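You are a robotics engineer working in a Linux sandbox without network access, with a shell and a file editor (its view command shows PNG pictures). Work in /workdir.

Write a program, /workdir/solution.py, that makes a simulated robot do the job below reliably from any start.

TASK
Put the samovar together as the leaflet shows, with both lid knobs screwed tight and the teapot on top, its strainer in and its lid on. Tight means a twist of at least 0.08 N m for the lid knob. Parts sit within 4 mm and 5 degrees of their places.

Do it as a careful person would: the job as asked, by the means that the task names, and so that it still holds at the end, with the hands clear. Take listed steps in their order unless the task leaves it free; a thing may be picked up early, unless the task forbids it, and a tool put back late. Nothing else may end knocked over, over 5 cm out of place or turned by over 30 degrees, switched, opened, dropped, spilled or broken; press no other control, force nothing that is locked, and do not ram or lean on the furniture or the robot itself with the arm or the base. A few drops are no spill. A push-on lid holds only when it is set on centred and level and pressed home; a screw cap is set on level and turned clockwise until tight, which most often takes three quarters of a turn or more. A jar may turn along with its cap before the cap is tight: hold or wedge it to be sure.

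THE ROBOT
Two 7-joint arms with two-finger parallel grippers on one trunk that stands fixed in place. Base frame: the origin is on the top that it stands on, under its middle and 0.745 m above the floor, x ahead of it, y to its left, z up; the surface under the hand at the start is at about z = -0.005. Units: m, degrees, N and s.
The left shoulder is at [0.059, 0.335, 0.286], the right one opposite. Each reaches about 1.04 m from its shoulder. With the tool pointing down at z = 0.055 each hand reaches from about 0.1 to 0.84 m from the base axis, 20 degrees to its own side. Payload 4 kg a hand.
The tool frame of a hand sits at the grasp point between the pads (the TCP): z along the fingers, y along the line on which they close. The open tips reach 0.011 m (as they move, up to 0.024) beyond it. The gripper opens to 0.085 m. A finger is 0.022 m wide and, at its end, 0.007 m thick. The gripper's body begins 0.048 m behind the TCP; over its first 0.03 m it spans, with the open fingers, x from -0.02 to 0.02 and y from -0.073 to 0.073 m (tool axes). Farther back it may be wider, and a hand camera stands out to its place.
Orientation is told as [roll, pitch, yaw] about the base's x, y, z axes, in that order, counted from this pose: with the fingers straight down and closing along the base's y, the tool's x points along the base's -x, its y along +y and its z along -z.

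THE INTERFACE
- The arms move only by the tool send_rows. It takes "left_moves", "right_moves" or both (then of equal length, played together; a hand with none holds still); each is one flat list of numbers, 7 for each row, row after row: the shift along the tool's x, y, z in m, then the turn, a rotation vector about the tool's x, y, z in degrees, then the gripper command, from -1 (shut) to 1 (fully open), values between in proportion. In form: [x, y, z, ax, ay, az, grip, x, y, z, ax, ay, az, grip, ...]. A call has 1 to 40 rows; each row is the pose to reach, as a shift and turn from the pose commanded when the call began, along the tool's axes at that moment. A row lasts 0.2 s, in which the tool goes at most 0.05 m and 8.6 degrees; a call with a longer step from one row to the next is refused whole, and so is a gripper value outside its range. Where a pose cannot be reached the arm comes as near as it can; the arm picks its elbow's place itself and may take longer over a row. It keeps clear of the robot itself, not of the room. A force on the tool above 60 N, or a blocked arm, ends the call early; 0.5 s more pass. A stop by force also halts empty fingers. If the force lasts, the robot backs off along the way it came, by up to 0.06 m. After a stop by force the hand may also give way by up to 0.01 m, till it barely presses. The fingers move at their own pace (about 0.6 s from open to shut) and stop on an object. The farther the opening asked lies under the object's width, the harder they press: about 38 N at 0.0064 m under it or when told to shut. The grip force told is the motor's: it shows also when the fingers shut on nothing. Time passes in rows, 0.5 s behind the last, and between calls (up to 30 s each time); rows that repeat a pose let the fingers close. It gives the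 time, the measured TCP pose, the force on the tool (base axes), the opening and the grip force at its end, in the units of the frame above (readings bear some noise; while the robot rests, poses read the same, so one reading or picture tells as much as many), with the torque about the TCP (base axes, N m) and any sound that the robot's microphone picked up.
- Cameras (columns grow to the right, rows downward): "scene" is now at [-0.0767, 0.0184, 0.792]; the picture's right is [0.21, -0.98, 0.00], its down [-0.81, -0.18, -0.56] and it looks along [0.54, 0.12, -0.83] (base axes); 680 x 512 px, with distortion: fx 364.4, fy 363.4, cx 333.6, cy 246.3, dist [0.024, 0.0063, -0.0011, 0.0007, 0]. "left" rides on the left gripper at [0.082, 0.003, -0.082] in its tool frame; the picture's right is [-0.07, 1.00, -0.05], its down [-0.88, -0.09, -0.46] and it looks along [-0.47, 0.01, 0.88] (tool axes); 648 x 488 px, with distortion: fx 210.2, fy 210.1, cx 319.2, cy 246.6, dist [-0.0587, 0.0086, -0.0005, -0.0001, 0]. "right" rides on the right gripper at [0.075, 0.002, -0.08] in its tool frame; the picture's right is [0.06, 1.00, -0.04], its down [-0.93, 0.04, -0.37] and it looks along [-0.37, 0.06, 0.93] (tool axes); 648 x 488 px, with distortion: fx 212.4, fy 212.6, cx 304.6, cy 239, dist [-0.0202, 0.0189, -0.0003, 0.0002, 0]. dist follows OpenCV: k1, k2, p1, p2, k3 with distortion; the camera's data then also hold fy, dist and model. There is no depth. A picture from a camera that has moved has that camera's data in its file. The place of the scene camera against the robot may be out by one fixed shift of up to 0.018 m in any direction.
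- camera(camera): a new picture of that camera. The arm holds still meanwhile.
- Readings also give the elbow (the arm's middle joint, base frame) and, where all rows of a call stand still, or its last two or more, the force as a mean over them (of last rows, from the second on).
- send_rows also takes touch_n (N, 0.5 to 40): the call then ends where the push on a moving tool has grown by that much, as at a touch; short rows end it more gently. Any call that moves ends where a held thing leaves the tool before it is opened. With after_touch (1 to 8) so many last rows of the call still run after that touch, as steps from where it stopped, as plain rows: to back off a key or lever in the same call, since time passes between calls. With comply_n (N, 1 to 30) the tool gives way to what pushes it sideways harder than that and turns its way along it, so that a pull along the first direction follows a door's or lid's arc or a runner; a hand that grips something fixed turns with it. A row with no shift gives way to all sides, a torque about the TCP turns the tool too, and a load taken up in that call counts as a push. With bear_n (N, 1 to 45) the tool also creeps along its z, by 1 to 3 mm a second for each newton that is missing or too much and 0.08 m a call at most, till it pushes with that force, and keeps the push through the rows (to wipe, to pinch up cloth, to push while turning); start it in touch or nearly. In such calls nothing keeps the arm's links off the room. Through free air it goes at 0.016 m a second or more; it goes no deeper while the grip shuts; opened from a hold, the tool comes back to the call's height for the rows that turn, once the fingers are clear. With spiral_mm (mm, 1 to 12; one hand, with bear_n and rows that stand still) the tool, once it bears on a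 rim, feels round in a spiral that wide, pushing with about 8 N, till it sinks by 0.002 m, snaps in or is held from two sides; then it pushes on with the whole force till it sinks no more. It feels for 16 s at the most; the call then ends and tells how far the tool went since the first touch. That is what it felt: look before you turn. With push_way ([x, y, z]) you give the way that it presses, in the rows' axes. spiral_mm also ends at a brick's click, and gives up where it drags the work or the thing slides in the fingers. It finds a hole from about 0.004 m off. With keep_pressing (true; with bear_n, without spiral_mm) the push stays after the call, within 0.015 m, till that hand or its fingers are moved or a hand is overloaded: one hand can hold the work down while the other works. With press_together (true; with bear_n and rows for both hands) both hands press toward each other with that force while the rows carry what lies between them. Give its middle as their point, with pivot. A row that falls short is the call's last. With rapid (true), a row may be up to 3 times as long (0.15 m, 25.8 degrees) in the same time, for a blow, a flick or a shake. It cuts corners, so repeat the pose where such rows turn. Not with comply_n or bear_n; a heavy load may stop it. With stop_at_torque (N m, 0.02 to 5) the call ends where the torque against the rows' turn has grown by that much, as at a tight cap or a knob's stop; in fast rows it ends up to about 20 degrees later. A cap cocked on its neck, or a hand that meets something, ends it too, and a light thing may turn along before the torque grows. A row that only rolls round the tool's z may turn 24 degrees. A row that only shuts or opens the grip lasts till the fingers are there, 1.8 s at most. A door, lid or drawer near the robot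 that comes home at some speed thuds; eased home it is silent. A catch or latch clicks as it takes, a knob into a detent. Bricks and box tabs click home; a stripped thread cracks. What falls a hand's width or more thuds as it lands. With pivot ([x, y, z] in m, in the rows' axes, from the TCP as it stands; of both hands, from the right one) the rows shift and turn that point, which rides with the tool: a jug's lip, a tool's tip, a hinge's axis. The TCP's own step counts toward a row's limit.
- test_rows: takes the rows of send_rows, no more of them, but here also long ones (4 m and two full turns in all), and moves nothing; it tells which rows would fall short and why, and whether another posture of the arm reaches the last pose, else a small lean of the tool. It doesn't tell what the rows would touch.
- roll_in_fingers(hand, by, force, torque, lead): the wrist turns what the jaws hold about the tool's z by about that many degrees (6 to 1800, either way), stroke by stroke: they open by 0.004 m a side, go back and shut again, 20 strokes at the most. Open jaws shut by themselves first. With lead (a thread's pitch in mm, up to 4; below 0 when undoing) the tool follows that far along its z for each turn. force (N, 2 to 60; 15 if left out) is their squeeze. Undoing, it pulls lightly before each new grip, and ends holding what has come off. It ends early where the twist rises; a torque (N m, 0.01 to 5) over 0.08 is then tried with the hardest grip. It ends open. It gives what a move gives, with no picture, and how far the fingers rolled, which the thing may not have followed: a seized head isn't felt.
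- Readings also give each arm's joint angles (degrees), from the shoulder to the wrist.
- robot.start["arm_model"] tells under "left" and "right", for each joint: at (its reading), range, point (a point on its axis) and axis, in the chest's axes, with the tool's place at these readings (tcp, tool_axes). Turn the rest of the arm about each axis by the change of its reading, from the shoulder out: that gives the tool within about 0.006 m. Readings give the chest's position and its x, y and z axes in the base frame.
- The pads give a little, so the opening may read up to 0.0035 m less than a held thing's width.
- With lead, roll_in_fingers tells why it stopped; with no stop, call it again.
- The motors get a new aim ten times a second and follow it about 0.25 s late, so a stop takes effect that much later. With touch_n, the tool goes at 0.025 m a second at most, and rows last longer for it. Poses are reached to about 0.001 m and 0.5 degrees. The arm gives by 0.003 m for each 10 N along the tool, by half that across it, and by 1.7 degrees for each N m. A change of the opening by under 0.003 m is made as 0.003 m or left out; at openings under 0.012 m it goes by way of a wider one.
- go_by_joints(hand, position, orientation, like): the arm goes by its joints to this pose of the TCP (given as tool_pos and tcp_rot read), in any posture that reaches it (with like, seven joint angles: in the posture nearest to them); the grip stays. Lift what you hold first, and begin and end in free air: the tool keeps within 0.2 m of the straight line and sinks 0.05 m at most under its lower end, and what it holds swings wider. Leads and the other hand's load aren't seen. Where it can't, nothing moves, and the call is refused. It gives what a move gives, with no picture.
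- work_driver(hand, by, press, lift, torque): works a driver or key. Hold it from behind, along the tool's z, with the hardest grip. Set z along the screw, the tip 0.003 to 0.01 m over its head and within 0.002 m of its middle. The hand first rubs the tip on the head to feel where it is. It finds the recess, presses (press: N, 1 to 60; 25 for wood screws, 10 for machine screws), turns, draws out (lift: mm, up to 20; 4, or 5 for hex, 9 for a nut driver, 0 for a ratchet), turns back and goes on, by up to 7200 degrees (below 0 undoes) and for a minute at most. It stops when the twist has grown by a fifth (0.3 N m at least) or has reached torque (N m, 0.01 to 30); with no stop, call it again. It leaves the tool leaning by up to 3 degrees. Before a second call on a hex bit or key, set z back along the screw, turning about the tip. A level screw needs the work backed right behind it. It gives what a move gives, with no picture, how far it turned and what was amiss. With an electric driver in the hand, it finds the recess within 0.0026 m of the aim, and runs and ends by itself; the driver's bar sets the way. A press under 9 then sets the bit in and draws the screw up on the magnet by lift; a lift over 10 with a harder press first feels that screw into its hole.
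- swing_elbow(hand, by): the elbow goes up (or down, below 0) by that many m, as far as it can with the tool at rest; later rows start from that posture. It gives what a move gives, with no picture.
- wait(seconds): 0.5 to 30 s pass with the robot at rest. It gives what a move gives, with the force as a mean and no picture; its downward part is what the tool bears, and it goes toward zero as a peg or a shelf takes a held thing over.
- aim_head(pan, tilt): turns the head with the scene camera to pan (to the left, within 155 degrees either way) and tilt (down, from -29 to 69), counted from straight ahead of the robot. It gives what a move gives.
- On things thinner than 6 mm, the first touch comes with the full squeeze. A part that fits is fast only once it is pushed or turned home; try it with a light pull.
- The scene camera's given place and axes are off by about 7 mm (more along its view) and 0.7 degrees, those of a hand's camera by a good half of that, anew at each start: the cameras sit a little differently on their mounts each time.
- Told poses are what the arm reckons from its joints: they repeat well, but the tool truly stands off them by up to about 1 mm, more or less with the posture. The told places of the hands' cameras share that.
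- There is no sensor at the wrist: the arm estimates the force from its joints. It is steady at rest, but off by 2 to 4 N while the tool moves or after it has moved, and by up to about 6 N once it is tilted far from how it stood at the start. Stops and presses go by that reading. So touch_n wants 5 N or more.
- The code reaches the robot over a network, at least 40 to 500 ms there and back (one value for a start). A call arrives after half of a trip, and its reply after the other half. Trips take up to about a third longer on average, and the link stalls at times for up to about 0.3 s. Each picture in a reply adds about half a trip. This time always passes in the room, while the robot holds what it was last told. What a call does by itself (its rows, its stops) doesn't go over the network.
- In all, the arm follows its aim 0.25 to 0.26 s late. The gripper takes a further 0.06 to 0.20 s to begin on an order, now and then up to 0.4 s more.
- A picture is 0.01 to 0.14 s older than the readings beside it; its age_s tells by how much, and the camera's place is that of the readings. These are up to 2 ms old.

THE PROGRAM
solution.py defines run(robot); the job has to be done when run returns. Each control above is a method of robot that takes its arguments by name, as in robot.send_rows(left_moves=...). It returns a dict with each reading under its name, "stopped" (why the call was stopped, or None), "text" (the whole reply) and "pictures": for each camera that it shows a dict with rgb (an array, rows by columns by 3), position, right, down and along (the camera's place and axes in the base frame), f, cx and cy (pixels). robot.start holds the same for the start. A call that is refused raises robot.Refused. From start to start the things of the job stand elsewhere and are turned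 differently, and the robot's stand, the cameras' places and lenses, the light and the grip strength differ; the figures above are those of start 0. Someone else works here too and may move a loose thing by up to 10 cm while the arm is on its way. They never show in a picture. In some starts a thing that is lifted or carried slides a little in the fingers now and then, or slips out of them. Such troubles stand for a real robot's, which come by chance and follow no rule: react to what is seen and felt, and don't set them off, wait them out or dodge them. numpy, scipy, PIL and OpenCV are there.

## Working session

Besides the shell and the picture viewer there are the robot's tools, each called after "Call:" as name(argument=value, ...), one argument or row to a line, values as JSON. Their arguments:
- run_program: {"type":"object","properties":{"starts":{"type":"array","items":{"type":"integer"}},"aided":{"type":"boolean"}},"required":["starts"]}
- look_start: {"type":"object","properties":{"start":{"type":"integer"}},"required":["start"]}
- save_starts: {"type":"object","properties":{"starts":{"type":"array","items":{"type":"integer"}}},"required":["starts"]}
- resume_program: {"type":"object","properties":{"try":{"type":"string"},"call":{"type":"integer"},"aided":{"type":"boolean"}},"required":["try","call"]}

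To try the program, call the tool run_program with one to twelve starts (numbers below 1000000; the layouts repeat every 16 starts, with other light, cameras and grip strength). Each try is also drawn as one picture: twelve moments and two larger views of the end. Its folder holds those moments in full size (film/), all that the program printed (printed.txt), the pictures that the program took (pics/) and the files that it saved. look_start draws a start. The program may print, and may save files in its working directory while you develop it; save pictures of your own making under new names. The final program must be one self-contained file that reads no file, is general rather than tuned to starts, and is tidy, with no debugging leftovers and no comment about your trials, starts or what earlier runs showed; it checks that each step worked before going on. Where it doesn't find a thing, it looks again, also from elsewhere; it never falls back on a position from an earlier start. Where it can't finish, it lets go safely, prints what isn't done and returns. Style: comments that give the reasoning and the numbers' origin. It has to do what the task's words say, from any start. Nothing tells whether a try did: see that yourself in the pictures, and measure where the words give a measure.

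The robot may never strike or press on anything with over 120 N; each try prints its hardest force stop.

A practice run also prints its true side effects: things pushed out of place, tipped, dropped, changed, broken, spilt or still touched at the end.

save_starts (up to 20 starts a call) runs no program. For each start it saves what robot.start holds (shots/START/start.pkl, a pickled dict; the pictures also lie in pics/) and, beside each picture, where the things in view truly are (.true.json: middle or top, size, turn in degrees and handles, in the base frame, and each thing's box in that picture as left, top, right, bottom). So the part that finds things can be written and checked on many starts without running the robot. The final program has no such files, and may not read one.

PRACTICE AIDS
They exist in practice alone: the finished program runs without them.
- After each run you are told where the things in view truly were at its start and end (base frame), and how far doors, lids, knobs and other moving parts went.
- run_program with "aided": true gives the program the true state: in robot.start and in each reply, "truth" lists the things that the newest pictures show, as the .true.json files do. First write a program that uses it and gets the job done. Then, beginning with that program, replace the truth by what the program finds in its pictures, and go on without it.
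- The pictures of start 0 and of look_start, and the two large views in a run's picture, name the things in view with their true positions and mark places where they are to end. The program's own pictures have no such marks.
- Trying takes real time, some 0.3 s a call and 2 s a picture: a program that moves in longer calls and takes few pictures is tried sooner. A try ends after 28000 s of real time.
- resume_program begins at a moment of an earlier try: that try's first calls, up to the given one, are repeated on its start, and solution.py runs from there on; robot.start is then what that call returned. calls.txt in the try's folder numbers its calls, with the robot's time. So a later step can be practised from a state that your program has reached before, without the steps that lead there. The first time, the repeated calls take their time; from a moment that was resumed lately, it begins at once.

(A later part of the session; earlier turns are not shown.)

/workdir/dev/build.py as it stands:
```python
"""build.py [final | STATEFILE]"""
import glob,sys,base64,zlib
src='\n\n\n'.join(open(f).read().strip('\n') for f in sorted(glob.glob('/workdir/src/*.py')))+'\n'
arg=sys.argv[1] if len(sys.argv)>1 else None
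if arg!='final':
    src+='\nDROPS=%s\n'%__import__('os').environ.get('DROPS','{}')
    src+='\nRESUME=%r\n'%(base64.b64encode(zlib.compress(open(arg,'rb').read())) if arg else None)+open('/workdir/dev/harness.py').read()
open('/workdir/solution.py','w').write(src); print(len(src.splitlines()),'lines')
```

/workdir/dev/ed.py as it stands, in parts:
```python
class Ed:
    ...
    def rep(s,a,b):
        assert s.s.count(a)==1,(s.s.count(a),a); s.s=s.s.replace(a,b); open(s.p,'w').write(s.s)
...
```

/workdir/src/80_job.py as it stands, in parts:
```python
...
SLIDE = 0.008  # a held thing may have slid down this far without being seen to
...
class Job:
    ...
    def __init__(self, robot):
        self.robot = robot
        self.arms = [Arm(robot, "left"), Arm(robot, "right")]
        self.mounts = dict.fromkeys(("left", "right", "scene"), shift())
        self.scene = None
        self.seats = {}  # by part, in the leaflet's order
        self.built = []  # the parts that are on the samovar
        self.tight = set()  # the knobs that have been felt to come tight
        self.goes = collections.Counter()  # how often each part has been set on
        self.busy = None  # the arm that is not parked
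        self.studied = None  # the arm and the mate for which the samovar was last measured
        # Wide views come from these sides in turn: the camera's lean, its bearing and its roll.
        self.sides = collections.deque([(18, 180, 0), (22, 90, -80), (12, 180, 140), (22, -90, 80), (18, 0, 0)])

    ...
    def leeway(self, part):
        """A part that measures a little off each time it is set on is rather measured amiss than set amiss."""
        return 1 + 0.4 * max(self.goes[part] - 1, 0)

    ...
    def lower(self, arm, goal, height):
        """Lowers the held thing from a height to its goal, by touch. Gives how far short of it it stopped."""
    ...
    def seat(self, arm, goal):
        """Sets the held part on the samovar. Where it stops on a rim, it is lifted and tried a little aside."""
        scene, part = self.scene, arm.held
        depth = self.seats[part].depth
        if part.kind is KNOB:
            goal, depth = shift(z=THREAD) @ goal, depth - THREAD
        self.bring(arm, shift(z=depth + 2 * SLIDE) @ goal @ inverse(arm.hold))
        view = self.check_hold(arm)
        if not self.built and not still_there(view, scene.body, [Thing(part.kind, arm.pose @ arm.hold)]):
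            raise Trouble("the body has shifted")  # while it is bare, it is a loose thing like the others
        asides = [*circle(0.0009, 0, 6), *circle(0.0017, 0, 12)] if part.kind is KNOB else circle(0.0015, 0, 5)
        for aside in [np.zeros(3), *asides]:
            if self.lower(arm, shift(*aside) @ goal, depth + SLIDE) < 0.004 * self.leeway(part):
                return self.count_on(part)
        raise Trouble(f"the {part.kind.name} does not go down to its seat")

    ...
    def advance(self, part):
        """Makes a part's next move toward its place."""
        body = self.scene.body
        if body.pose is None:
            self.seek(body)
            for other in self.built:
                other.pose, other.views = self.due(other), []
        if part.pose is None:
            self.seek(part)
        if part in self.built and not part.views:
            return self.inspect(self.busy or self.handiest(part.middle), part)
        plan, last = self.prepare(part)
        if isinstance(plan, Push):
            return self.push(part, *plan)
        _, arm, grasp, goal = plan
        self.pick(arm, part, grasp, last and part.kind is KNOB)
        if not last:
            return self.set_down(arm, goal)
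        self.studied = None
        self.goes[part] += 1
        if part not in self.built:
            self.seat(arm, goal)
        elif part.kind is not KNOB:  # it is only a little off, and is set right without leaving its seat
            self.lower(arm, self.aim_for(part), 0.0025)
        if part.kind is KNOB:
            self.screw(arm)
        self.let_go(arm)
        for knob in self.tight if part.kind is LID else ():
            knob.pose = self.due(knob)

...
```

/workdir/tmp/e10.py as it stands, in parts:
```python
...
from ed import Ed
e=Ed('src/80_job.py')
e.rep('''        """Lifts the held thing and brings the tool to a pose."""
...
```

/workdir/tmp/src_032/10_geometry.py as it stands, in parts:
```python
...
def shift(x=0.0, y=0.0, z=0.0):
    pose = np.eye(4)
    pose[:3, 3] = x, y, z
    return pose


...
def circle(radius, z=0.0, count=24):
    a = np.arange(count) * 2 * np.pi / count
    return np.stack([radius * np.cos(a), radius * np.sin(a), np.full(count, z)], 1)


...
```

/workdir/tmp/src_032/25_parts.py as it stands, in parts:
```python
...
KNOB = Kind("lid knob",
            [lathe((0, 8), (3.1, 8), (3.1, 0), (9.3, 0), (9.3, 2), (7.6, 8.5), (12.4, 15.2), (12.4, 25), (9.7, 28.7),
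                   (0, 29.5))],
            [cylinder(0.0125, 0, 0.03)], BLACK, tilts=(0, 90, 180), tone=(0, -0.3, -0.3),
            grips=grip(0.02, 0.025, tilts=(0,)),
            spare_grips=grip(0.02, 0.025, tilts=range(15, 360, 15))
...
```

```bash
cd /workdir; export OMP_NUM_THREADS=1 OPENBLAS_NUM_THREADS=1; python3 - <<'E'
import sys; sys.path.insert(0,'dev')
from ed import Ed
e=Ed('src/80_job.py')
e.rep('''        self.studied = None
        self.goes[part] += 1
''','''        self.studied = None
''')
e.rep('''without leaving its seat
''','''without leaving its seat
            self.goes[part] += 1
''')
e.rep('''        asides = [*circle(0.0009, 0, 6), *circle(0.0017, 0, 12)] if part.kind is KNOB else circle(0.0015, 0, 5)
        for aside in [np.zeros(3), *asides]:
            if self.lower(arm, shift(*aside) @ goal, depth + SLIDE) < 0.004 * self.leeway(part):
''','''        self.goes[part] += 1
        if part.kind is KNOB:  # its bore has 0.8 mm of play, and on the stud's tip it stops about 6 mm short
            asides, short = [*circle(0.0009, 0, 6), *circle(0.0017, 0, 12)], 0.003
        else:
            asides, short = circle(0.0015, 0, 5), 0.004 * self.leeway(part)
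        for aside in [np.zeros(3), *asides]:
            if self.lower(arm, shift(*aside) @ goal, depth + SLIDE) < short:
''')
E
grep -h "not where it was" -B3 runs/033*/log.txt | grep pin_askew | cut -c1-150; cat src/40_views.py
```

```text
 184  468.2 pin_askew lid knob False err[-22.4  90.5   1.7] tilt 0.0/90 like -0.02
 145  283.6 pin_askew lid knob False err[  5.4 -74.4  -1. ] tilt 0.2/0 like 0.02


# --------------------------------------------------------------------------------------
# Pictures, and the gridded board as their yardstick
# --------------------------------------------------------------------------------------

BOARD_HALF = np.array([0.36, 0.165])
BOARD_THICK = 0.009
GRID = 0.04


def sample(image, pixels):
    """The image at pixel positions of any shape."""
    count = pixels.size // 2
    rows = np.zeros((count // 256 + 1, 256, 2), np.float32)  # OpenCV takes no very long rows
    rows.reshape(-1, 2)[:count] = pixels.reshape(-1, 2)
    values = cv2.remap(image, rows, None, cv2.INTER_LINEAR, borderMode=cv2.BORDER_REPLICATE)
    return values.reshape(-1, *image.shape[2:])[:count].reshape(pixels.shape[:-1] + image.shape[2:])


def peaks(curves):
    """Where each row is highest, between its samples, counted from the row's middle; and how high."""
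    rows = np.arange(len(curves))
    best = np.clip(curves.argmax(1), 1, curves.shape[1] - 2)
    before, top, after = (curves[rows, best + k] for k in (-1, 0, 1))
    part = np.clip((after - before) / 2 / np.maximum(2 * top - before - after, 1e-9), -1, 1)
    return best + part - (curves.shape[1] - 1) / 2, top


def grain_of(image, blur):
    """The way across the edges at each pixel, as the cosine and sine of twice its angle; 0 where plain."""
    smooth = functools.partial(cv2.GaussianBlur, ksize=(0, 0), sigmaX=0.7 * blur)
    dx, dy = (cv2.Scharr(smooth(image), -1, *order, scale=blur / 32) for order in ((1, 0), (0, 1)))
    xx, yy, xy = (smooth(product.mean(2)) for product in (dx * dx, dy * dy, dx * dy))
    return np.dstack([xx - yy, 2 * xy]) / (xx + yy + 0.025 ** 2)[..., None]  # 2.5 % a pixel is above the noise


class View:
    """One picture, freed of distortion, and where it was taken from."""

    def __init__(self, camera, picture, mount, tool=None, opening=None):
        self.camera, self.tool, self.opening = camera, tool, opening
        self.told = shift(*picture["position"])
        self.told[:3, :3] = np.transpose([picture["right"], picture["down"], picture["along"]])
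        self.f = picture["f"]
        # The camera's data count from the picture's corner, OpenCV from the first pixel's middle.
        self.lens = np.array([[self.f, 0, picture["cx"] - 0.5], [0, picture.get("fy", self.f), picture["cy"] - 0.5],
                              [0, 0, 1]])
        self.size = picture["rgb"].shape[1::-1]
        source = cv2.initUndistortRectifyMap(self.lens, np.array(picture.get("dist", [0.0] * 5)), None, self.lens,
                                             self.size, cv2.CV_32FC2)[0]
        self.rgb = np.float32(cv2.remap(np.ascontiguousarray(picture["rgb"], np.uint8), source, None, cv2.INTER_CUBIC))
        self.frame = np.pad(((source >= 2) & (source <= np.subtract(self.size, 3))).all(2)[2:-2, 2:-2], 2)
        # In logarithms, differences depend neither on the exposure nor on the colour cast.
        # The 20 grey levels keep the grain of black things small.
        self.logs = np.log(self.rgb + 20)
        self.blur, self.grain = 1, grain_of(self.logs, 1)
        self.mount(mount)

    def mount(self, correction):
        """Sets how the camera truly sits, and masks its own hand."""
        self.pose = self.told @ correction
        self.eye = self.pose[:3, 3]
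        self.matrix = self.lens @ inverse(self.pose)[:3]
        self.free = self.frame.astype(np.uint8)
        if self.tool is not None:
            for solid in placed(self.tool, finger_solids(self.opening) + HAND_SOLIDS[:1]):
                outline = cv2.convexHull(self.project(skin([solid], 1.0)).round().astype(np.int32))
                cv2.fillConvexPoly(self.free, outline, 0)
        self.free = cv2.erode(self.free, np.ones((3, 3), np.uint8))

    def project(self, points):
        scaled = points @ self.matrix[:, :3].T + self.matrix[:, 3]
        return scaled[..., :2] / np.maximum(scaled[..., 2:], 1e-3)

    def rays(self, pixels):
        """The directions of pixels, in the camera's own axes."""
        return np.concatenate([pixels, np.ones_like(pixels[..., :1])], -1) @ np.linalg.inv(self.lens).T

    def shows(self, pixels):
        return sample(self.free, pixels) > 0

    def board_colour(self, board):
        """The logarithms of the board's colour here: the middle of the bluer half of what is seen on it."""
        pixels = self.project(carry(board, skin([box(*np.outer(BOARD_HALF, (-1, 1)), (0, 0))], 0.008)))
        colours = sample(self.logs, pixels)[self.shows(pixels)]
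        blue = colours @ [-1, 0, 1]
        return np.median(colours[blue >= np.median(blue)], 0) if len(colours) > 20 else np.log([100, 125, 150])

    def softened(self, blur):
        """The same view with edges that are felt from `blur` times as far."""
        soft = copy.copy(self)
        if blur > 1:
            soft.blur, soft.grain = blur, grain_of(self.logs, blur)
        return soft

    def pixel_size(self, points):
        return (points - self.eye) @ self.pose[:3, 2] / self.f


def find_board(view):
    """The board's rough pose, as the rectangle of its size that is bluest against its surround; or None."""
    cell, best = 0.005, (0.07, None)  # the board is some 0.4 bluer than the table; things on it halve that
    ticks = np.arange(-0.9, 0.9, cell)
    plane = np.stack([*np.meshgrid(ticks, ticks), np.zeros((len(ticks), len(ticks)))], -1)
    for yaw in range(0, 180, 2):
        frame = shift(0.45) @ turn(z=yaw)
        places = carry(frame, plane)
        pixels = view.project(places)
        seen, blue = view.shows(pixels), sample(view.logs[..., 2] - view.logs[..., 0], pixels)
        table = blue[seen & (np.linalg.norm(places, axis=2) < 0.3)]  # the robot stands on it
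        if not table.size:
            return None
        blue = np.clip(blue - np.median(table), 0, 0.4) * seen
        sums = []
        for margin in (0, 0.03):
            size = tuple(int(n) | 1 for n in 2 * (BOARD_HALF + margin) / cell)
            sums.append((cv2.boxFilter(blue, -1, size, normalize=False, borderType=cv2.BORDER_CONSTANT), np.prod(size)))
        (inner, inner_count), (whole, whole_count) = sums
        contrast = inner / inner_count - (whole - inner) / (whole_count - inner_count)
        if contrast.max() > best[0]:
            best = contrast.max(), frame @ shift(*plane.reshape(-1, 3)[contrast.argmax()])
    return best[1]


def board_marks(view, board, lines, reach, outline):
    """Finds pieces of the board's outline or grid, within `reach` of where they are expected.

    `lines` holds their places along the board's x and y. Gives each piece's ray, axis and due place.
    """
    middles = [(axis, place, along) for axis in (0, 1) for place in lines[axis]
               for along in np.arange(-8, 9) * GRID if abs(along) < BOARD_HALF[1 - axis] - 0.02]
    axes, places, alongs = map(np.array, zip(*middles))
    across, lengthwise = np.eye(3)[axes], np.eye(3)[1 - axes]
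    middles = places[:, None] * across + alongs[:, None] * lengthwise
    step = 0.0005
    offsets = np.arange(-round(reach / step), round(reach / step) + 1) * step
    # The thin lines come out dashed from afar, so each piece is averaged along its length.
    pixels = view.project(carry(board, middles[:, None, None] + offsets[:, None] * across[:, None, None]
                                + np.linspace(-0.018, 0.018, 19)[:, None, None] * lengthwise[:, None, None]))
    colours = sample(view.logs, pixels)
    blur = max(view.pixel_size(board[:3, 3]) * 0.7, 0.0007) / step
    seen = view.shows(pixels).all((1, 2)) & (view.pixel_size(carry(board, middles)) > 0)
    blue = (colours - view.board_colour(board)) @ [-1, 0, 1]
    if outline:
        steps = ndimage.gaussian_filter1d(np.clip(blue, -0.3, -0.1).mean(1), 0.004 / step, order=1) * 0.01 / step
        found, strength = peaks(steps * -np.sign(places)[:, None])
        good = seen & (strength > 0.12)
    else:
        ridge = -ndimage.gaussian_filter1d(colours[..., :2].mean((1, 3)), blur, order=2, truncate=6) * blur ** 2
        found, strength = peaks(ridge)
        plain = colours[:, :, [0, -1]].std((1, 2)).max(1) < 0.07  # no thing lies beside the line
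        good = seen & plain & (strength > 0.008) & (blue.mean((1, 2)) > -0.12)
    spots = carry(board, middles + (found * step)[:, None] * across)
    return view.rays(view.project(spots))[good], axes[good], places[good]


def find_pads(views):
    """Where the TCP lies in a hand camera's axes, from the open pads in the mean of its pictures."""
    view = views[0]
    y, tip = view.opening / 2, tip_reach(view.opening)
    # Edges of a pad's dark face and of its light flank: two ends, and the way from dark to light.
    edges = np.array([[(-0.011, y, tip - 0.030), (-0.011, y, tip - 0.007), (-1, 0, 0)],
                      [(-0.006, y, tip), (0.006, y, tip), (0, 0, 1)],
                      [(0.011, y + 0.0011, tip - 0.035), (0.011, y + 0.0011, tip - 0.007), (0, 1, 0)],
                      [(0.011, y + 0.0073, tip - 0.035), (0.011, y + 0.0073, tip - 0.016), (0, -1, 0)],
                      [(0.011, y + 0.0025, tip - 0.0375), (0.011, y + 0.0065, tip - 0.0375), (0, 0, 1)]])
    edges = np.vstack([edges, edges * [1, -1, 1]])
    points = np.linspace(edges[:, 0], edges[:, 1], 8, axis=1)
    ends = view.project(carry(view.tool, np.stack([edges[:, 0], edges[:, 1], edges[:, 0] + 1e-4 * edges[:, 2]])))
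    normals = unit(ends[1] - ends[0])[:, ::-1] * [1, -1]
    normals *= np.sign(((ends[2] - ends[0]) * normals).sum(1, keepdims=True))
    grey = np.mean([other.rgb.mean(2) for other in views], 0, dtype=np.float32)
    offset = np.zeros(3)
    for step, count in ((0.001, 15), (0.00015, 10)):
        blur = max(1.0, step / view.pixel_size(view.tool[:3, 3]))
        slopes = np.dstack([ndimage.gaussian_filter(grey, blur, order=order) for order in ((0, 1), (1, 0))]) * blur
        tries = offset + step * np.array(list(itertools.product(range(-count, count + 1), repeat=3)))
        pixels = view.project(carry(view.tool, tries[:, None, None] + points))
        scores = np.tanh((sample(slopes, pixels) * normals[:, None]).sum(-1) / 15).mean((1, 2))
        offset = tries[scores.argmax()]
    return carry(inverse(view.pose) @ view.tool, offset)


def nudge(six):
    """A small change of pose, from a shift and a turn."""
    return shift(*six[:3]) @ turn(*six[3:])


def calibrate(views, board):
    """Finds the board's pose and how each camera truly sits, so that all views agree on the grid.

    The outline comes first: it cannot be mistaken for its neighbour, as a grid line can.
    From afar a camera's shift looks much like a turn; its hand's own pads tell the two apart.
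    """
    cameras = ("left", "right", "scene")
    own = [[view for view in views if view.camera == hand] for hand in cameras[:2]]
    if min(map(len, own)) < 2:
        raise Trouble("a hand's camera got too few views of the board")
    pads = [(some[0], find_pads(some)) for some in own]
    # The board and its grid are free. How far the arms and mounts may be out is in the robot's description.
    spreads = np.array([0.1, 0.1, 0.1, 10, 0.02, 0.02] + [0.0004] * 6 + ([0.004] * 3 + [0.4] * 3) * 2
                       + [0.012] * 3 + [0.7] * 3)

    def unpack(x):
        x = x * spreads
        return (board @ shift(*x[:3]) @ turn(z=x[3]), shift(*x[4:6]),
                {camera: nudge(six) for camera, six in zip(cameras, x[12:].reshape(-1, 6))},
                dict(zip(cameras, (shift(*x[6:9]), shift(*x[9:12]), shift()))))

    def misses(x, marks):
        pose, grid, mounts, slack = unpack(x)
        out = []
        for view, outline, (rays, axes, places) in marks:
            eye = inverse(pose if outline else pose @ grid) @ slack[view.camera] @ view.told @ mounts[view.camera]
            ways = rays @ eye[:3, :3].T
            hits = eye[:3, 3] - ways * (eye[2, 3] / ways[:, 2:])
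            out.append((hits[np.arange(len(axes)), axes] - places) / (0.004 if outline else 0.0007))
        return np.concatenate(out)

    def residuals(x, marks, limit):
        mounts = unpack(x)[2]
        at_pads = [carry(inverse(view.tool) @ view.told @ mounts[view.camera], tcp) / 0.0001 for view, tcp in pads]
        return np.concatenate([x, *at_pads, limit * np.arctan(misses(x, marks) / limit)])

    edges = [(-half, half) for half in BOARD_HALF]
    lines = [[place for place in (np.arange(-9, 9) + 0.5) * GRID if abs(place) < half - 0.01] for half in BOARD_HALF]
    x, rims, rulings = np.zeros(len(spreads)), [], []
    for outline, reach, limit in ((True, 0.04, 3), (True, 0.015, 1), (False, 0.012, 5), (False, 0.005, 1)):
        pose, grid = unpack(x)[:2]
        if outline:
            rims = [(view, True, board_marks(view, pose, edges, reach, True)) for view in views]
        else:
            rulings = [(view, False, board_marks(view, pose @ grid, lines, reach, False)) for view in views]
        x = least_squares(residuals, x, args=(rims + rulings, limit), max_nfev=30).x
        pose, _, mounts, _ = unpack(x)
        for view in views:
            view.mount(mounts[view.camera])
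    left = np.abs(misses(x, rulings))
    if len(left) < 150 or np.median(left) > 1.5:
        raise Trouble("the pictures do not agree on the board's grid")
    return pose, mounts
```

```bash
cd /workdir; export OMP_NUM_THREADS=1 OPENBLAS_NUM_THREADS=1; python3 dev/dry.py 3 | cut -c1-200; python3 dev/build.py final; awk 'length>120' solution.py | wc -l; cp solution.py tmp/final_034.py; rm -rf tmp/src_034; cp -r src tmp/src_034
```

```text
3 668s cpu41 11v tape:r1/0w lidd:r0/0 lidb:r15/90 lidb:r45/45 lidb:r0/0 lidb:r15/105 lidb:r45/45 lidb:r0/0 cron:r0/0 teat:r0/0 strr:r15/15 tead:r30/30
2031 lines
0
```

Call:
run_program(
  starts=[332,333,334,335,336,337,338,339,341,342,343,344],
)

```text
start 332: the program ran to its end; ended at 937 s after 433 calls; force stops 0; side effects: none; picture: runs/034_start332/film.png
truly, at the start (base frame, m): tap handle middle [0.411, 0.274, 0.041], turned -112.0 degrees; samovar lid middle [0.572, -0.154, 0.027], turned 114.0 degrees; samovar crown middle [0.319, 0.223, 0.034], turned -81.0 degrees; dotted teapot middle [0.193, 0.08, 0.045], turned 155.0 degrees; tea strainer middle [0.307, 0.351, 0.028], turned -7.0 degrees; teapot lid middle [0.728, -0.057, 0.023], turned 72.0 degrees; lid knob middle [0.54, 0.105, 0.021], turned 149.0 degrees; lid knob middle [0.744, -0.243, 0.012], turned 91.0 degrees; samovar body middle [0.42, 0.008, 0.089], turned 137.0 degrees; blue board middle [0.436, 0.026, 0.004], turned 137.0 degrees; wooden block middle [0.432, 0.174, 0.019], turned -133.0 degrees; samovar leaflet middle [0.399, -0.378, 0.132], turned 126.0 degrees
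truly, at the end (base frame, m): tap handle middle [0.479, 0.07, 0.113], turned -43.0 degrees; samovar lid middle [0.396, -0.018, 0.18], turned 137.0 degrees; samovar crown middle [0.397, -0.019, 0.197], turned -145.0 degrees; dotted teapot middle [0.396, -0.017, 0.242], turned 137.0 degrees; tea strainer middle [0.397, -0.017, 0.267], turned -24.0 degrees; teapot lid middle [0.397, -0.017, 0.294], turned 96.0 degrees; lid knob middle [0.442, -0.06, 0.187], turned 91.0 degrees; lid knob middle [0.351, 0.024, 0.187], turned 148.0 degrees; gherkin middle [0.034, -0.55, 0.167], turned -93.0 degrees; samovar leaflet middle [0.399, -0.378, 0.132], turned 126.0 degrees; gherkin middle [0.019, -0.525, 0.169], turned -53.0 degrees; open gherkin jar middle [0.013, -0.545, 0.179], turned -133.0 degrees; gherkin middle [0.008, -0.565, 0.166], turned -133.0 degrees; gherkin middle [-0.007, -0.539, 0.17], turned -13.0 degrees
The samovar is put together.

start 333: the program ran to its end; ended at 1114 s after 587 calls; force stops 0; side effects: none; picture: runs/034_start333/film.png
truly, at the start (base frame, m): tap handle middle [0.647, 0.037, 0.038], turned 71.0 degrees; samovar lid middle [0.588, -0.155, 0.024], turned 146.0 degrees; samovar crown middle [0.338, 0.276, 0.031], turned 81.0 degrees; dotted teapot middle [0.171, 0.115, 0.042], turned 126.0 degrees; tea strainer middle [0.497, 0.146, 0.026], turned -88.0 degrees; teapot lid middle [0.252, 0.345, 0.021], turned -141.0 degrees; lid knob middle [0.683, -0.012, 0.018], turned -118.0 degrees; lid knob middle [0.756, -0.123, 0.018], turned -166.0 degrees; samovar body middle [0.423, 0.004, 0.086], turned 139.0 degrees; wooden block middle [0.429, 0.17, 0.016], turned -131.0 degrees; blue board middle [0.439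, 0.022, 0.002], turned 139.0 degrees
truly, at the end (base frame, m): tap handle middle [0.479, 0.068, 0.11], turned 136.0 degrees; samovar lid middle [0.4, -0.022, 0.177], turned 138.0 degrees; samovar crown middle [0.401, -0.022, 0.194], turned 24.0 degrees; dotted teapot middle [0.4, -0.022, 0.239], turned 139.0 degrees; tea strainer middle [0.4, -0.022, 0.265], turned -121.0 degrees; teapot lid middle [0.399, -0.023, 0.292], turned 130.0 degrees; lid knob middle [0.446, -0.064, 0.184], turned -100.0 degrees; lid knob middle [0.354, 0.019, 0.184], turned 81.0 degrees; gherkin middle [0.058, -0.569, 0.165], turned -91.0 degrees; gherkin middle [0.042, -0.544, 0.166], turned -51.0 degrees; open gherkin jar middle [0.038, -0.565, 0.176], turned -131.0 degrees; gherkin middle [0.033, -0.585, 0.163], turned -131.0 degrees; samovar leaflet middle [0.493, -0.416, 0.13], turned 140.0 degrees; gherkin middle [0.018, -0.56, 0.168], turned -11.0 degrees
Trouble: the right arm stopped: stopped in row 4 (right hand): the held thing left the tool; the commanded pose is now the measured one.
Trouble: the right arm stopped: stopped in row 4 (right hand): the held thing left the tool; the commanded pose is now the measured one.
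Trouble: the right arm stopped: stopped in row 8 (right hand): the held thing left the tool; the commanded pose is now the measured one.
Trouble: the right arm stopped: stopped in row 14 (right hand): the held thing left the tool; the commanded pose is now the measured one.
Trouble: the teapot lid does not go down to its seat.
Trouble: the right arm stopped: stopped in row 13 (right hand): the held thing left the tool; the commanded pose is now the measured one.
Trouble: the right arm stopped: stopped in row 15 (right hand): the held thing left the tool; the commanded pose is now the measured one.
The samovar is put together.

start 334: the program ran to its end; ended at 1024 s after 450 calls; force stops 0; side effects: none; picture: runs/034_start334/film.png
truly, at the start (base frame, m): tap handle middle [0.588, 0.079, 0.035], turned -134.0 degrees; samovar lid middle [0.547, -0.178, 0.021], turned 95.0 degrees; samovar crown middle [0.252, 0.196, 0.028], turned 56.0 degrees; dotted teapot middle [0.161, 0.109, 0.039], turned -47.0 degrees; tea strainer middle [0.738, -0.11, 0.022], turned -179.0 degrees; teapot lid middle [0.19, 0.314, 0.017], turned -145.0 degrees; lid knob middle [0.472, 0.167, 0.015], turned 4.0 degrees; lid knob middle [0.555, 0.103, 0.015], turned -164.0 degrees; samovar body middle [0.399, 0.019, 0.083], turned 139.0 degrees; blue board middle [0.415, 0.037, -0.002], turned 139.0 degrees; wooden block middle [0.405, 0.185, 0.013], turned -131.0 degrees; samovar leaflet middle [0.461, -0.414, 0.127], turned 147.0 degrees
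truly, at the end (base frame, m): tap handle middle [0.456, 0.084, 0.107], turned -41.0 degrees; samovar lid middle [0.375, -0.009, 0.174], turned 140.0 degrees; samovar crown middle [0.375, -0.009, 0.191], turned -65.0 degrees; dotted teapot middle [0.376, -0.009, 0.236], turned 140.0 degrees; tea strainer middle [0.377, -0.008, 0.261], turned -165.0 degrees; teapot lid middle [0.376, -0.008, 0.288], turned -170.0 degrees; lid knob middle [0.328, 0.031, 0.181], turned -24.0 degrees; lid knob middle [0.423, -0.049, 0.181], turned 48.0 degrees; gherkin middle [0.037, -0.556, 0.161], turned -91.0 degrees; samovar leaflet middle [0.461, -0.414, 0.127], turned 147.0 degrees; open gherkin jar middle [0.017, -0.551, 0.173], turned -131.0 degrees; gherkin middle [0.021, -0.531, 0.163], turned -51.0 degrees; gherkin middle [0.013, -0.572, 0.16], turned -131.0 degrees; gherkin middle [-0.003, -0.547, 0.164], turned -11.0 degrees
Trouble: the lid knob is not where it was.
Trouble: the right arm stopped: stopped in row 6 (right hand): the held thing left the tool; the commanded pose is now the measured one.
The samovar is put together.

start 335: the program ran to its end; ended at 851 s after 426 calls; force stops 0; side effects: none; picture: runs/034_start335/film.png
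truly, at the start (base frame, m): tap handle middle [0.528, 0.117, 0.03], turned -104.0 degrees; samovar lid middle [0.56, -0.231, 0.025], turned 162.0 degrees; samovar crown middle [0.357, 0.192, 0.032], turned -108.0 degrees; dotted teapot middle [0.147, 0.063, 0.043], turned 113.0 degrees; tea strainer middle [0.722, -0.101, 0.026], turned -73.0 degrees; teapot lid middle [0.242, 0.277, 0.021], turned -30.0 degrees; lid knob middle [0.63, -0.069, 0.019], turned -136.0 degrees; lid knob middle [0.575, 0.049, 0.019], turned -127.0 degrees; samovar body middle [0.414, -0.052, 0.087], turned 140.0 degrees; wooden block middle [0.417, 0.115, 0.017], turned -130.0 degrees; blue board middle [0.429, -0.033, 0.002], turned 140.0 degrees; samovar leaflet middle [0.455, -0.44, 0.13], turned 137.0 degrees
truly, at the end (base frame, m): tap handle middle [0.469, 0.013, 0.111], turned -41.0 degrees; samovar lid middle [0.391, -0.078, 0.178], turned 139.0 degrees; samovar crown middle [0.391, -0.079, 0.195], turned 174.0 degrees; dotted teapot middle [0.39, -0.079, 0.24], turned 140.0 degrees; tea strainer middle [0.391, -0.079, 0.265], turned -45.0 degrees; teapot lid middle [0.392, -0.079, 0.292], turned -59.0 degrees; lid knob middle [0.438, -0.119, 0.185], turned 15.0 degrees; lid knob middle [0.344, -0.038, 0.185], turned 50.0 degrees; gherkin middle [0.057, -0.629, 0.165], turned -90.0 degrees; samovar leaflet middle [0.455, -0.44, 0.13], turned 137.0 degrees; gherkin middle [0.041, -0.604, 0.167], turned -50.0 degrees; open gherkin jar middle [0.036, -0.625, 0.177], turned -130.0 degrees; gherkin middle [0.032, -0.645, 0.164], turned -130.0 degrees; gherkin middle [0.016, -0.621, 0.168], turned -10.0 degrees
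Trouble: the right arm stopped: stopped in row 1 (right hand): the held thing left the tool; the commanded pose is now the measured one.
The samovar is put together.

start 336: the program ran to its end; ended at 905 s after 439 calls; force stops 0; side effects: none; picture: runs/034_start336/film.png
truly, at the start (base frame, m): tap handle middle [0.54, 0.147, 0.036], turned -46.0 degrees; samovar lid middle [0.594, -0.205, 0.022], turned -84.0 degrees; samovar crown middle [0.356, 0.2, 0.029], turned 123.0 degrees; dotted teapot middle [0.191, 0.15, 0.04], turned -58.0 degrees; tea strainer middle [0.752, -0.142, 0.023], turned -84.0 degrees; teapot lid middle [0.172, 0.331, 0.009], turned 66.0 degrees; lid knob middle [0.678, -0.006, 0.016], turned 121.0 degrees; lid knob middle [0.722, -0.064, 0.016], turned -151.0 degrees; samovar body middle [0.432, -0.006, 0.084], turned 138.0 degrees; wooden block middle [0.44, 0.16, 0.014], turned -132.0 degrees; blue board middle [0.448, 0.012, -0.001], turned 138.0 degrees; samovar leaflet middle [0.47, -0.428, 0.128], turned 136.0 degrees
truly, at the end (base frame, m): tap handle middle [0.49, 0.055, 0.108], turned -44.0 degrees; samovar lid middle [0.405, -0.031, 0.175], turned -45.0 degrees; samovar crown middle [0.406, -0.032, 0.192], turned 92.0 degrees; dotted teapot middle [0.406, -0.031, 0.237], turned 131.0 degrees; tea strainer middle [0.406, -0.032, 0.262], turned -47.0 degrees; teapot lid middle [0.407, -0.033, 0.289], turned -147.0 degrees; lid knob middle [0.362, 0.013, 0.182], turned -69.0 degrees; lid knob middle [0.449, -0.075, 0.182], turned -104.0 degrees; gherkin middle [0.111, -0.59, 0.162], turned -77.0 degrees; open gherkin jar middle [0.09, -0.591, 0.174], turned -117.0 degrees; gherkin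 middle [0.09, -0.57, 0.164], turned -37.0 degrees; samovar leaflet middle [0.47, -0.428, 0.128], turned 136.0 degrees; gherkin middle [0.033, -0.588, 0.156], turned -132.0 degrees; gherkin middle [0.018, -0.563, 0.16], turned -12.0 degrees
Trouble: the lid knob is not where it was.
The samovar is put together.

start 337: the program ran to its end; ended at 1010 s after 414 calls; force stops 0; side effects: none; picture: runs/034_start337/film.png
truly, at the start (base frame, m): tap handle middle [0.472, 0.164, 0.037], turned 127.0 degrees; samovar lid middle [0.673, -0.27, 0.023], turned 28.0 degrees; samovar crown middle [0.364, 0.186, 0.03], turned 39.0 degrees; dotted teapot middle [0.157, 0.07, 0.041], turned -39.0 degrees; tea strainer middle [0.793, -0.129, 0.024], turned -155.0 degrees; teapot lid middle [0.193, 0.224, 0.019], turned -59.0 degrees; lid knob middle [0.6, 0.012, 0.017], turned 59.0 degrees; lid knob middle [0.519, 0.113, 0.017], turned 87.0 degrees; samovar body middle [0.43, -0.04, 0.085], turned 140.0 degrees; blue board middle [0.445, -0.022, 0.0], turned 140.0 degrees; wooden block middle [0.431, 0.126, 0.015], turned -130.0 degrees; samovar leaflet middle [0.41, -0.475, 0.128], turned 147.0 degrees
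truly, at the end (base frame, m): tap handle middle [0.485, 0.026, 0.109], turned 140.0 degrees; samovar lid middle [0.407, -0.067, 0.176], turned 141.0 degrees; samovar crown middle [0.408, -0.066, 0.193], turned -39.0 degrees; dotted teapot middle [0.408, -0.066, 0.238], turned 140.0 degrees; tea strainer middle [0.409, -0.066, 0.263], turned -129.0 degrees; teapot lid middle [0.408, -0.066, 0.29], turned -82.0 degrees; lid knob middle [0.455, -0.106, 0.183], turned -144.0 degrees; lid knob middle [0.359, -0.027, 0.183], turned -143.0 degrees; gherkin middle [0.082, -0.623, 0.163], turned -90.0 degrees; samovar leaflet middle [0.41, -0.475, 0.128], turned 147.0 degrees; gherkin middle [0.066, -0.599, 0.165], turned -50.0 degrees; open gherkin jar middle [0.062, -0.619, 0.175], turned -130.0 degrees; gherkin middle [0.058, -0.64, 0.162], turned -130.0 degrees; gherkin middle [0.041, -0.615, 0.166], turned -10.0 degrees
The samovar is put together.

start 338: the program ran to its end; ended at 995 s after 427 calls; force stops 0; side effects: none; picture: runs/034_start338/film.png
truly, at the start (base frame, m): tap handle middle [0.516, 0.159, 0.032], turned -39.0 degrees; samovar lid middle [0.53, -0.218, 0.018], turned -35.0 degrees; samovar crown middle [0.34, 0.215, 0.025], turned 107.0 degrees; dotted teapot middle [0.175, 0.123, 0.036], turned -60.0 degrees; tea strainer middle [0.719, -0.163, 0.019], turned 169.0 degrees; teapot lid middle [0.299, 0.402, 0.011], turned 174.0 degrees; lid knob middle [0.604, 0.087, 0.006], turned 74.0 degrees; lid knob middle [0.633, 0.027, 0.012], turned 8.0 degrees; samovar body middle [0.407, 0.017, 0.08], turned 129.0 degrees; wooden block middle [0.442, 0.18, 0.01], turned -141.0 degrees; blue board middle [0.426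, 0.032, -0.005], turned 129.0 degrees; samovar leaflet middle [0.377, -0.399, 0.123], turned 127.0 degrees
truly, at the end (base frame, m): tap handle middle [0.474, 0.07, 0.104], turned -51.0 degrees; samovar lid middle [0.38, -0.004, 0.171], turned -51.0 degrees; samovar crown middle [0.38, -0.004, 0.188], turned 129.0 degrees; dotted teapot middle [0.378, -0.004, 0.233], turned 128.0 degrees; tea strainer middle [0.379, -0.005, 0.258], turned -159.0 degrees; teapot lid middle [0.38, -0.005, 0.285], turned -26.0 degrees; lid knob middle [0.341, 0.044, 0.178], turned -58.0 degrees; lid knob middle [0.418, -0.053, 0.178], turned 68.0 degrees; samovar leaflet middle [0.377, -0.399, 0.123], turned 127.0 degrees
Trouble: the lid knob is not where it was.
The samovar is put together.

start 339: the program ran to its end; ended at 1000 s after 504 calls; force stops 0; side effects: none; picture: runs/034_start339/film.png
truly, at the start (base frame, m): tap handle middle [0.553, 0.068, 0.032], turned 119.0 degrees; samovar lid middle [0.657, -0.214, 0.018], turned -42.0 degrees; samovar crown middle [0.324, 0.173, 0.025], turned 128.0 degrees; dotted teapot middle [0.235, 0.049, 0.036], turned 121.0 degrees; tea strainer middle [0.573, -0.126, 0.02], turned -147.0 degrees; teapot lid middle [0.141, 0.271, 0.006], turned -133.0 degrees; lid knob middle [0.692, 0.001, 0.013], turned -144.0 degrees; lid knob middle [0.791, -0.116, 0.013], turned 132.0 degrees; wooden block middle [0.436, 0.133, 0.01], turned -129.0 degrees; samovar body middle [0.437, -0.033, 0.08], turned 141.0 degrees; blue board middle [0.452, -0.014, -0.004], turned 141.0 degrees; samovar leaflet middle [0.446, -0.411, 0.124], turned 134.0 degrees
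truly, at the end (base frame, m): tap handle middle [0.491, 0.034, 0.104], turned 141.0 degrees; samovar lid middle [0.413, -0.061, 0.171], turned -38.0 degrees; samovar crown middle [0.414, -0.061, 0.188], turned 72.0 degrees; dotted teapot middle [0.414, -0.06, 0.233], turned 139.0 degrees; tea strainer middle [0.414, -0.059, 0.259], turned -23.0 degrees; teapot lid middle [0.414, -0.061, 0.286], turned -63.0 degrees; lid knob middle [0.462, -0.099, 0.179], turned -87.0 degrees; lid knob middle [0.364, -0.023, 0.179], turned -21.0 degrees; gherkin middle [0.114, -0.587, 0.16], turned -109.0 degrees; open gherkin jar middle [0.094, -0.594, 0.171], turned 171.0 degrees; gherkin middle [0.087, -0.575, 0.162], turned -69.0 degrees; samovar leaflet middle [0.446, -0.411, 0.124], turned 134.0 degrees
Trouble: the right arm stopped: stopped in row 5 (right hand): the held thing left the tool; the commanded pose is now the measured one.
Trouble: the right arm stopped: stopped in row 14 (right hand): the held thing left the tool; the commanded pose is now the measured one.
Trouble: the right arm stopped: stopped in row 1 (right hand): the held thing left the tool; the commanded pose is now the measured one.
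Trouble: the right arm stopped: stopped in row 8 (right hand): the held thing left the tool; the commanded pose is now the measured one.
The samovar is put together.

start 341: the program ran to its end; ended at 864 s after 425 calls; force stops 0; side effects: none; picture: runs/034_start341/film.png
truly, at the start (base frame, m): tap handle middle [0.462, 0.138, 0.036], turned -128.0 degrees; samovar lid middle [0.585, -0.199, 0.022], turned -98.0 degrees; samovar crown middle [0.335, 0.208, 0.029], turned -56.0 degrees; dotted teapot middle [0.197, 0.084, 0.04], turned -172.0 degrees; tea strainer middle [0.141, 0.149, 0.023], turned -112.0 degrees; teapot lid middle [0.757, -0.122, 0.018], turned -110.0 degrees; lid knob middle [0.56, 0.055, 0.016], turned 35.0 degrees; lid knob middle [0.544, 0.152, 0.007], turned 68.0 degrees; samovar body middle [0.415, -0.034, 0.084], turned 137.0 degrees; blue board middle [0.432, -0.017, -0.001], turned 137.0 degrees; wooden block middle [0.426, 0.132, 0.014], turned -133.0 degrees
truly, at the end (base frame, m): tap handle middle [0.473, 0.029, 0.108], turned -43.0 degrees; samovar lid middle [0.392, -0.06, 0.175], turned -43.0 degrees; samovar crown middle [0.393, -0.06, 0.192], turned -116.0 degrees; dotted teapot middle [0.392, -0.06, 0.237], turned 137.0 degrees; tea strainer middle [0.392, -0.06, 0.262], turned -131.0 degrees; teapot lid middle [0.391, -0.06, 0.289], turned -88.0 degrees; lid knob middle [0.347, -0.017, 0.182], turned -95.0 degrees; lid knob middle [0.437, -0.102, 0.182], turned -75.0 degrees; samovar leaflet middle [0.396, -0.471, 0.127], turned 120.0 degrees; gherkin middle [0.036, -0.597, 0.162], turned -93.0 degrees; gherkin middle [0.021, -0.572, 0.164], turned -53.0 degrees; open gherkin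 jar middle [0.016, -0.592, 0.174], turned -133.0 degrees; gherkin middle [0.011, -0.612, 0.161], turned -133.0 degrees; gherkin middle [-0.004, -0.587, 0.165], turned -13.0 degrees
Trouble: the right arm stopped: stopped in row 5 (right hand): the held thing left the tool; the commanded pose is now the measured one.
The samovar is put together.

start 342: the program ran to its end; ended at 900 s after 409 calls; force stops 0; side effects: none; picture: runs/034_start342/film.png
truly, at the start (base frame, m): tap handle middle [0.61, 0.011, 0.033], turned 154.0 degrees; samovar lid middle [0.654, -0.284, 0.019], turned 50.0 degrees; samovar crown middle [0.343, 0.234, 0.026], turned -176.0 degrees; dotted teapot middle [0.228, 0.092, 0.037], turned -34.0 degrees; tea strainer middle [0.77, -0.107, 0.02], turned 22.0 degrees; teapot lid middle [0.152, 0.208, 0.015], turned 9.0 degrees; lid knob middle [0.605, -0.064, 0.013], turned -127.0 degrees; lid knob middle [0.558, -0.157, 0.013], turned -122.0 degrees; samovar body middle [0.424, -0.026, 0.081], turned 137.0 degrees; blue board middle [0.44, -0.008, -0.004], turned 137.0 degrees; samovar leaflet middle [0.428, -0.45, 0.124], turned 148.0 degrees; wooden block middle [0.435, 0.14, 0.011], turned -133.0 degrees
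truly, at the end (base frame, m): tap handle middle [0.482, 0.037, 0.105], turned 137.0 degrees; samovar lid middle [0.4, -0.051, 0.172], turned 136.0 degrees; samovar crown middle [0.401, -0.052, 0.189], turned 121.0 degrees; dotted teapot middle [0.4, -0.052, 0.234], turned 137.0 degrees; tea strainer middle [0.4, -0.051, 0.259], turned 34.0 degrees; teapot lid middle [0.4, -0.051, 0.286], turned 57.0 degrees; lid knob middle [0.355, -0.009, 0.179], turned -162.0 degrees; lid knob middle [0.445, -0.094, 0.179], turned 76.0 degrees; samovar leaflet middle [0.428, -0.45, 0.124], turned 148.0 degrees; gherkin middle [0.025, -0.587, 0.161], turned -101.0 degrees; gherkin middle [0.016, -0.615, 0.159], turned -141.0 degrees; open gherkin jar middle [0.007, -0.597, 0.171], turned 179.0 degrees; gherkin middle [-0.003, -0.578, 0.162], turned -61.0 degrees; gherkin middle [-0.012, -0.606, 0.158], turned 179.0 degrees
Trouble: the lid knob is not where it was.
The samovar is put together.

start 343: the program ran to its end; ended at 950 s after 433 calls; force stops 0; side effects: none; picture: runs/034_start343/film.png
truly, at the start (base frame, m): tap handle middle [0.45, 0.318, 0.038], turned -154.0 degrees; samovar lid middle [0.764, 0.062, 0.024], turned 70.0 degrees; samovar crown middle [0.325, 0.238, 0.031], turned -115.0 degrees; dotted teapot middle [0.247, 0.113, 0.042], turned -178.0 degrees; tea strainer middle [0.196, 0.308, 0.025], turned 76.0 degrees; teapot lid middle [0.856, 0.256, 0.02], turned 41.0 degrees; lid knob middle [0.643, 0.259, 0.018], turned -152.0 degrees; lid knob middle [0.787, 0.28, 0.018], turned -129.0 degrees; samovar body middle [0.51, 0.134, 0.086], turned 175.0 degrees; blue board middle [0.512, 0.157, 0.001], turned 175.0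 degrees; wooden block middle [0.417, 0.271, 0.016], turned -95.0 degrees
truly, at the end (base frame, m): tap handle middle [0.517, 0.219, 0.11], turned 175.0 degrees; samovar lid middle [0.507, 0.097, 0.177], turned -6.0 degrees; samovar crown middle [0.508, 0.097, 0.194], turned -140.0 degrees; dotted teapot middle [0.507, 0.098, 0.239], turned 176.0 degrees; tea strainer middle [0.507, 0.098, 0.264], turned -128.0 degrees; teapot lid middle [0.508, 0.099, 0.291], turned 26.0 degrees; lid knob middle [0.569, 0.09, 0.184], turned 87.0 degrees; lid knob middle [0.446, 0.103, 0.184], turned 90.0 degrees; gherkin middle [0.518, -0.561, 0.167], turned 25.0 degrees; tin lid middle [0.467, -0.667, 0.121], turned -95.0 degrees; open gherkin jar middle [0.537, -0.552, 0.176], turned -95.0 degrees; gherkin middle [0.529, -0.533, 0.166], turned -15.0 degrees; gherkin middle [0.546, -0.571, 0.163], turned -95.0 degrees; gherkin middle [0.556, -0.544, 0.164], turned -55.0 degrees
Trouble: the teapot is not where it was.
The samovar is put together.

start 344: the program ran to its end; ended at 1078 s after 513 calls; force stops 0; side effects: none; picture: runs/034_start344/film.png
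truly, at the start (base frame, m): tap handle middle [0.249, 0.358, 0.023], turned 147.0 degrees; samovar lid middle [0.754, 0.089, 0.018], turned -35.0 degrees; samovar crown middle [0.28, 0.244, 0.025], turned 151.0 degrees; dotted teapot middle [0.276, 0.077, 0.036], turned -114.0 degrees; tea strainer middle [0.855, 0.303, 0.019], turned -130.0 degrees; teapot lid middle [0.122, 0.2, 0.005], turned -116.0 degrees; lid knob middle [0.478, 0.298, 0.012], turned 144.0 degrees; lid knob middle [0.536, 0.315, 0.012], turned -150.0 degrees; samovar body middle [0.519, 0.145, 0.08], turned 177.0 degrees; blue board middle [0.52, 0.169, -0.005], turned 177.0 degrees; wooden block middle [0.421, 0.28, 0.01], turned -93.0 degrees
truly, at the end (base frame, m): tap handle middle [0.524, 0.231, 0.104], turned 177.0 degrees; samovar lid middle [0.517, 0.11, 0.171], turned -4.0 degrees; samovar crown middle [0.518, 0.11, 0.188], turned 110.0 degrees; dotted teapot middle [0.515, 0.112, 0.233], turned 177.0 degrees; tea strainer middle [0.517, 0.111, 0.258], turned -157.0 degrees; teapot lid middle [0.517, 0.11, 0.285], turned 75.0 degrees; lid knob middle [0.579, 0.106, 0.178], turned 52.0 degrees; lid knob middle [0.455, 0.115, 0.178], turned 87.0 degrees; gherkin middle [0.546, -0.548, 0.161], turned 27.0 degrees; tin lid middle [0.498, -0.656, 0.115], turned -93.0 degrees; gherkin middle [0.556, -0.521, 0.16], turned -13.0 degrees; open gherkin jar middle [0.564, -0.539, 0.17], turned -93.0 degrees; gherkin middle [0.573, -0.558, 0.157], turned -93.0 degrees; gherkin middle [0.583, -0.531, 0.158], turned -53.0 degrees
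Trouble: the tap handle does not sit in the fingers as it should.
Trouble: the left arm stopped: stopped in row 5 (left hand): the held thing left the tool; the commanded pose is now the measured one.
Trouble: the left arm stopped: stopped in row 1 (left hand): the held thing left the tool; the commanded pose is now the measured one.
Trouble: the lid knob is not where it was.
The samovar is put together.
```

```bash
cd /workdir && ls runs | tail -20 && cmp solution.py tmp/final_034.py && wc -l solution.py src/*.py && ls runs/034_start336 runs/034_start336/pics | head -80 && cat runs/034_start336/printed.txt
```

```text
033_start312
033_start321
033_start325
033_start326
033_start327
033_start329
033_start330
033_start331
034_start332
034_start333
034_start334
034_start335
034_start336
034_start337
034_start338
034_start339
034_start341
034_start342
034_start343
034_start344
  2031 solution.py
   171 src/10_geometry.py
   232 src/15_arm.py
    87 src/20_shapes.py
   163 src/25_parts.py
   242 src/40_views.py
   130 src/50_finding.py
   175 src/60_scene.py
   198 src/70_planning.py
   623 src/80_job.py
  4052 total
runs/034_start336:
calls.txt
film
film.png
pics
printed.txt
solution.py

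runs/034_start336/pics:
000_left.json
000_left.png
000_right.json
000_right.png
000_scene.json
000_scene.png
007_scene.json
007_scene.png
010_left.json
010_left.png
015_left.json
015_left.png
019_left.json
019_left.png
022_left.json
022_left.png
024_left.json
024_left.png
028_right.json
028_right.png
032_right.json
032_right.png
036_right.json
036_right.png
041_right.json
041_right.png
044_right.json
044_right.png
047_scene.json
047_scene.png
050_right.json
050_right.png
052_right.json
052_right.png
056_right.json
056_right.png
061_right.json
061_right.png
064_right.json
064_right.png
068_right.json
068_right.png
070_right.json
070_right.png
076_right.json
076_right.png
084_right.json
084_right.png
087_right.json
087_right.png
089_right.json
089_right.png
091_right.json
091_right.png
094_right.json
094_right.png
096_right.json
096_right.png
102_right.json
102_right.png
109_right.json
109_right.png
112_right.json
112_right.png
116_right.json
116_right.png
119_right.json
119_right.png
124_right.json
124_right.png
126_right.json
Trouble: the lid knob is not where it was.
The samovar is put together.
```

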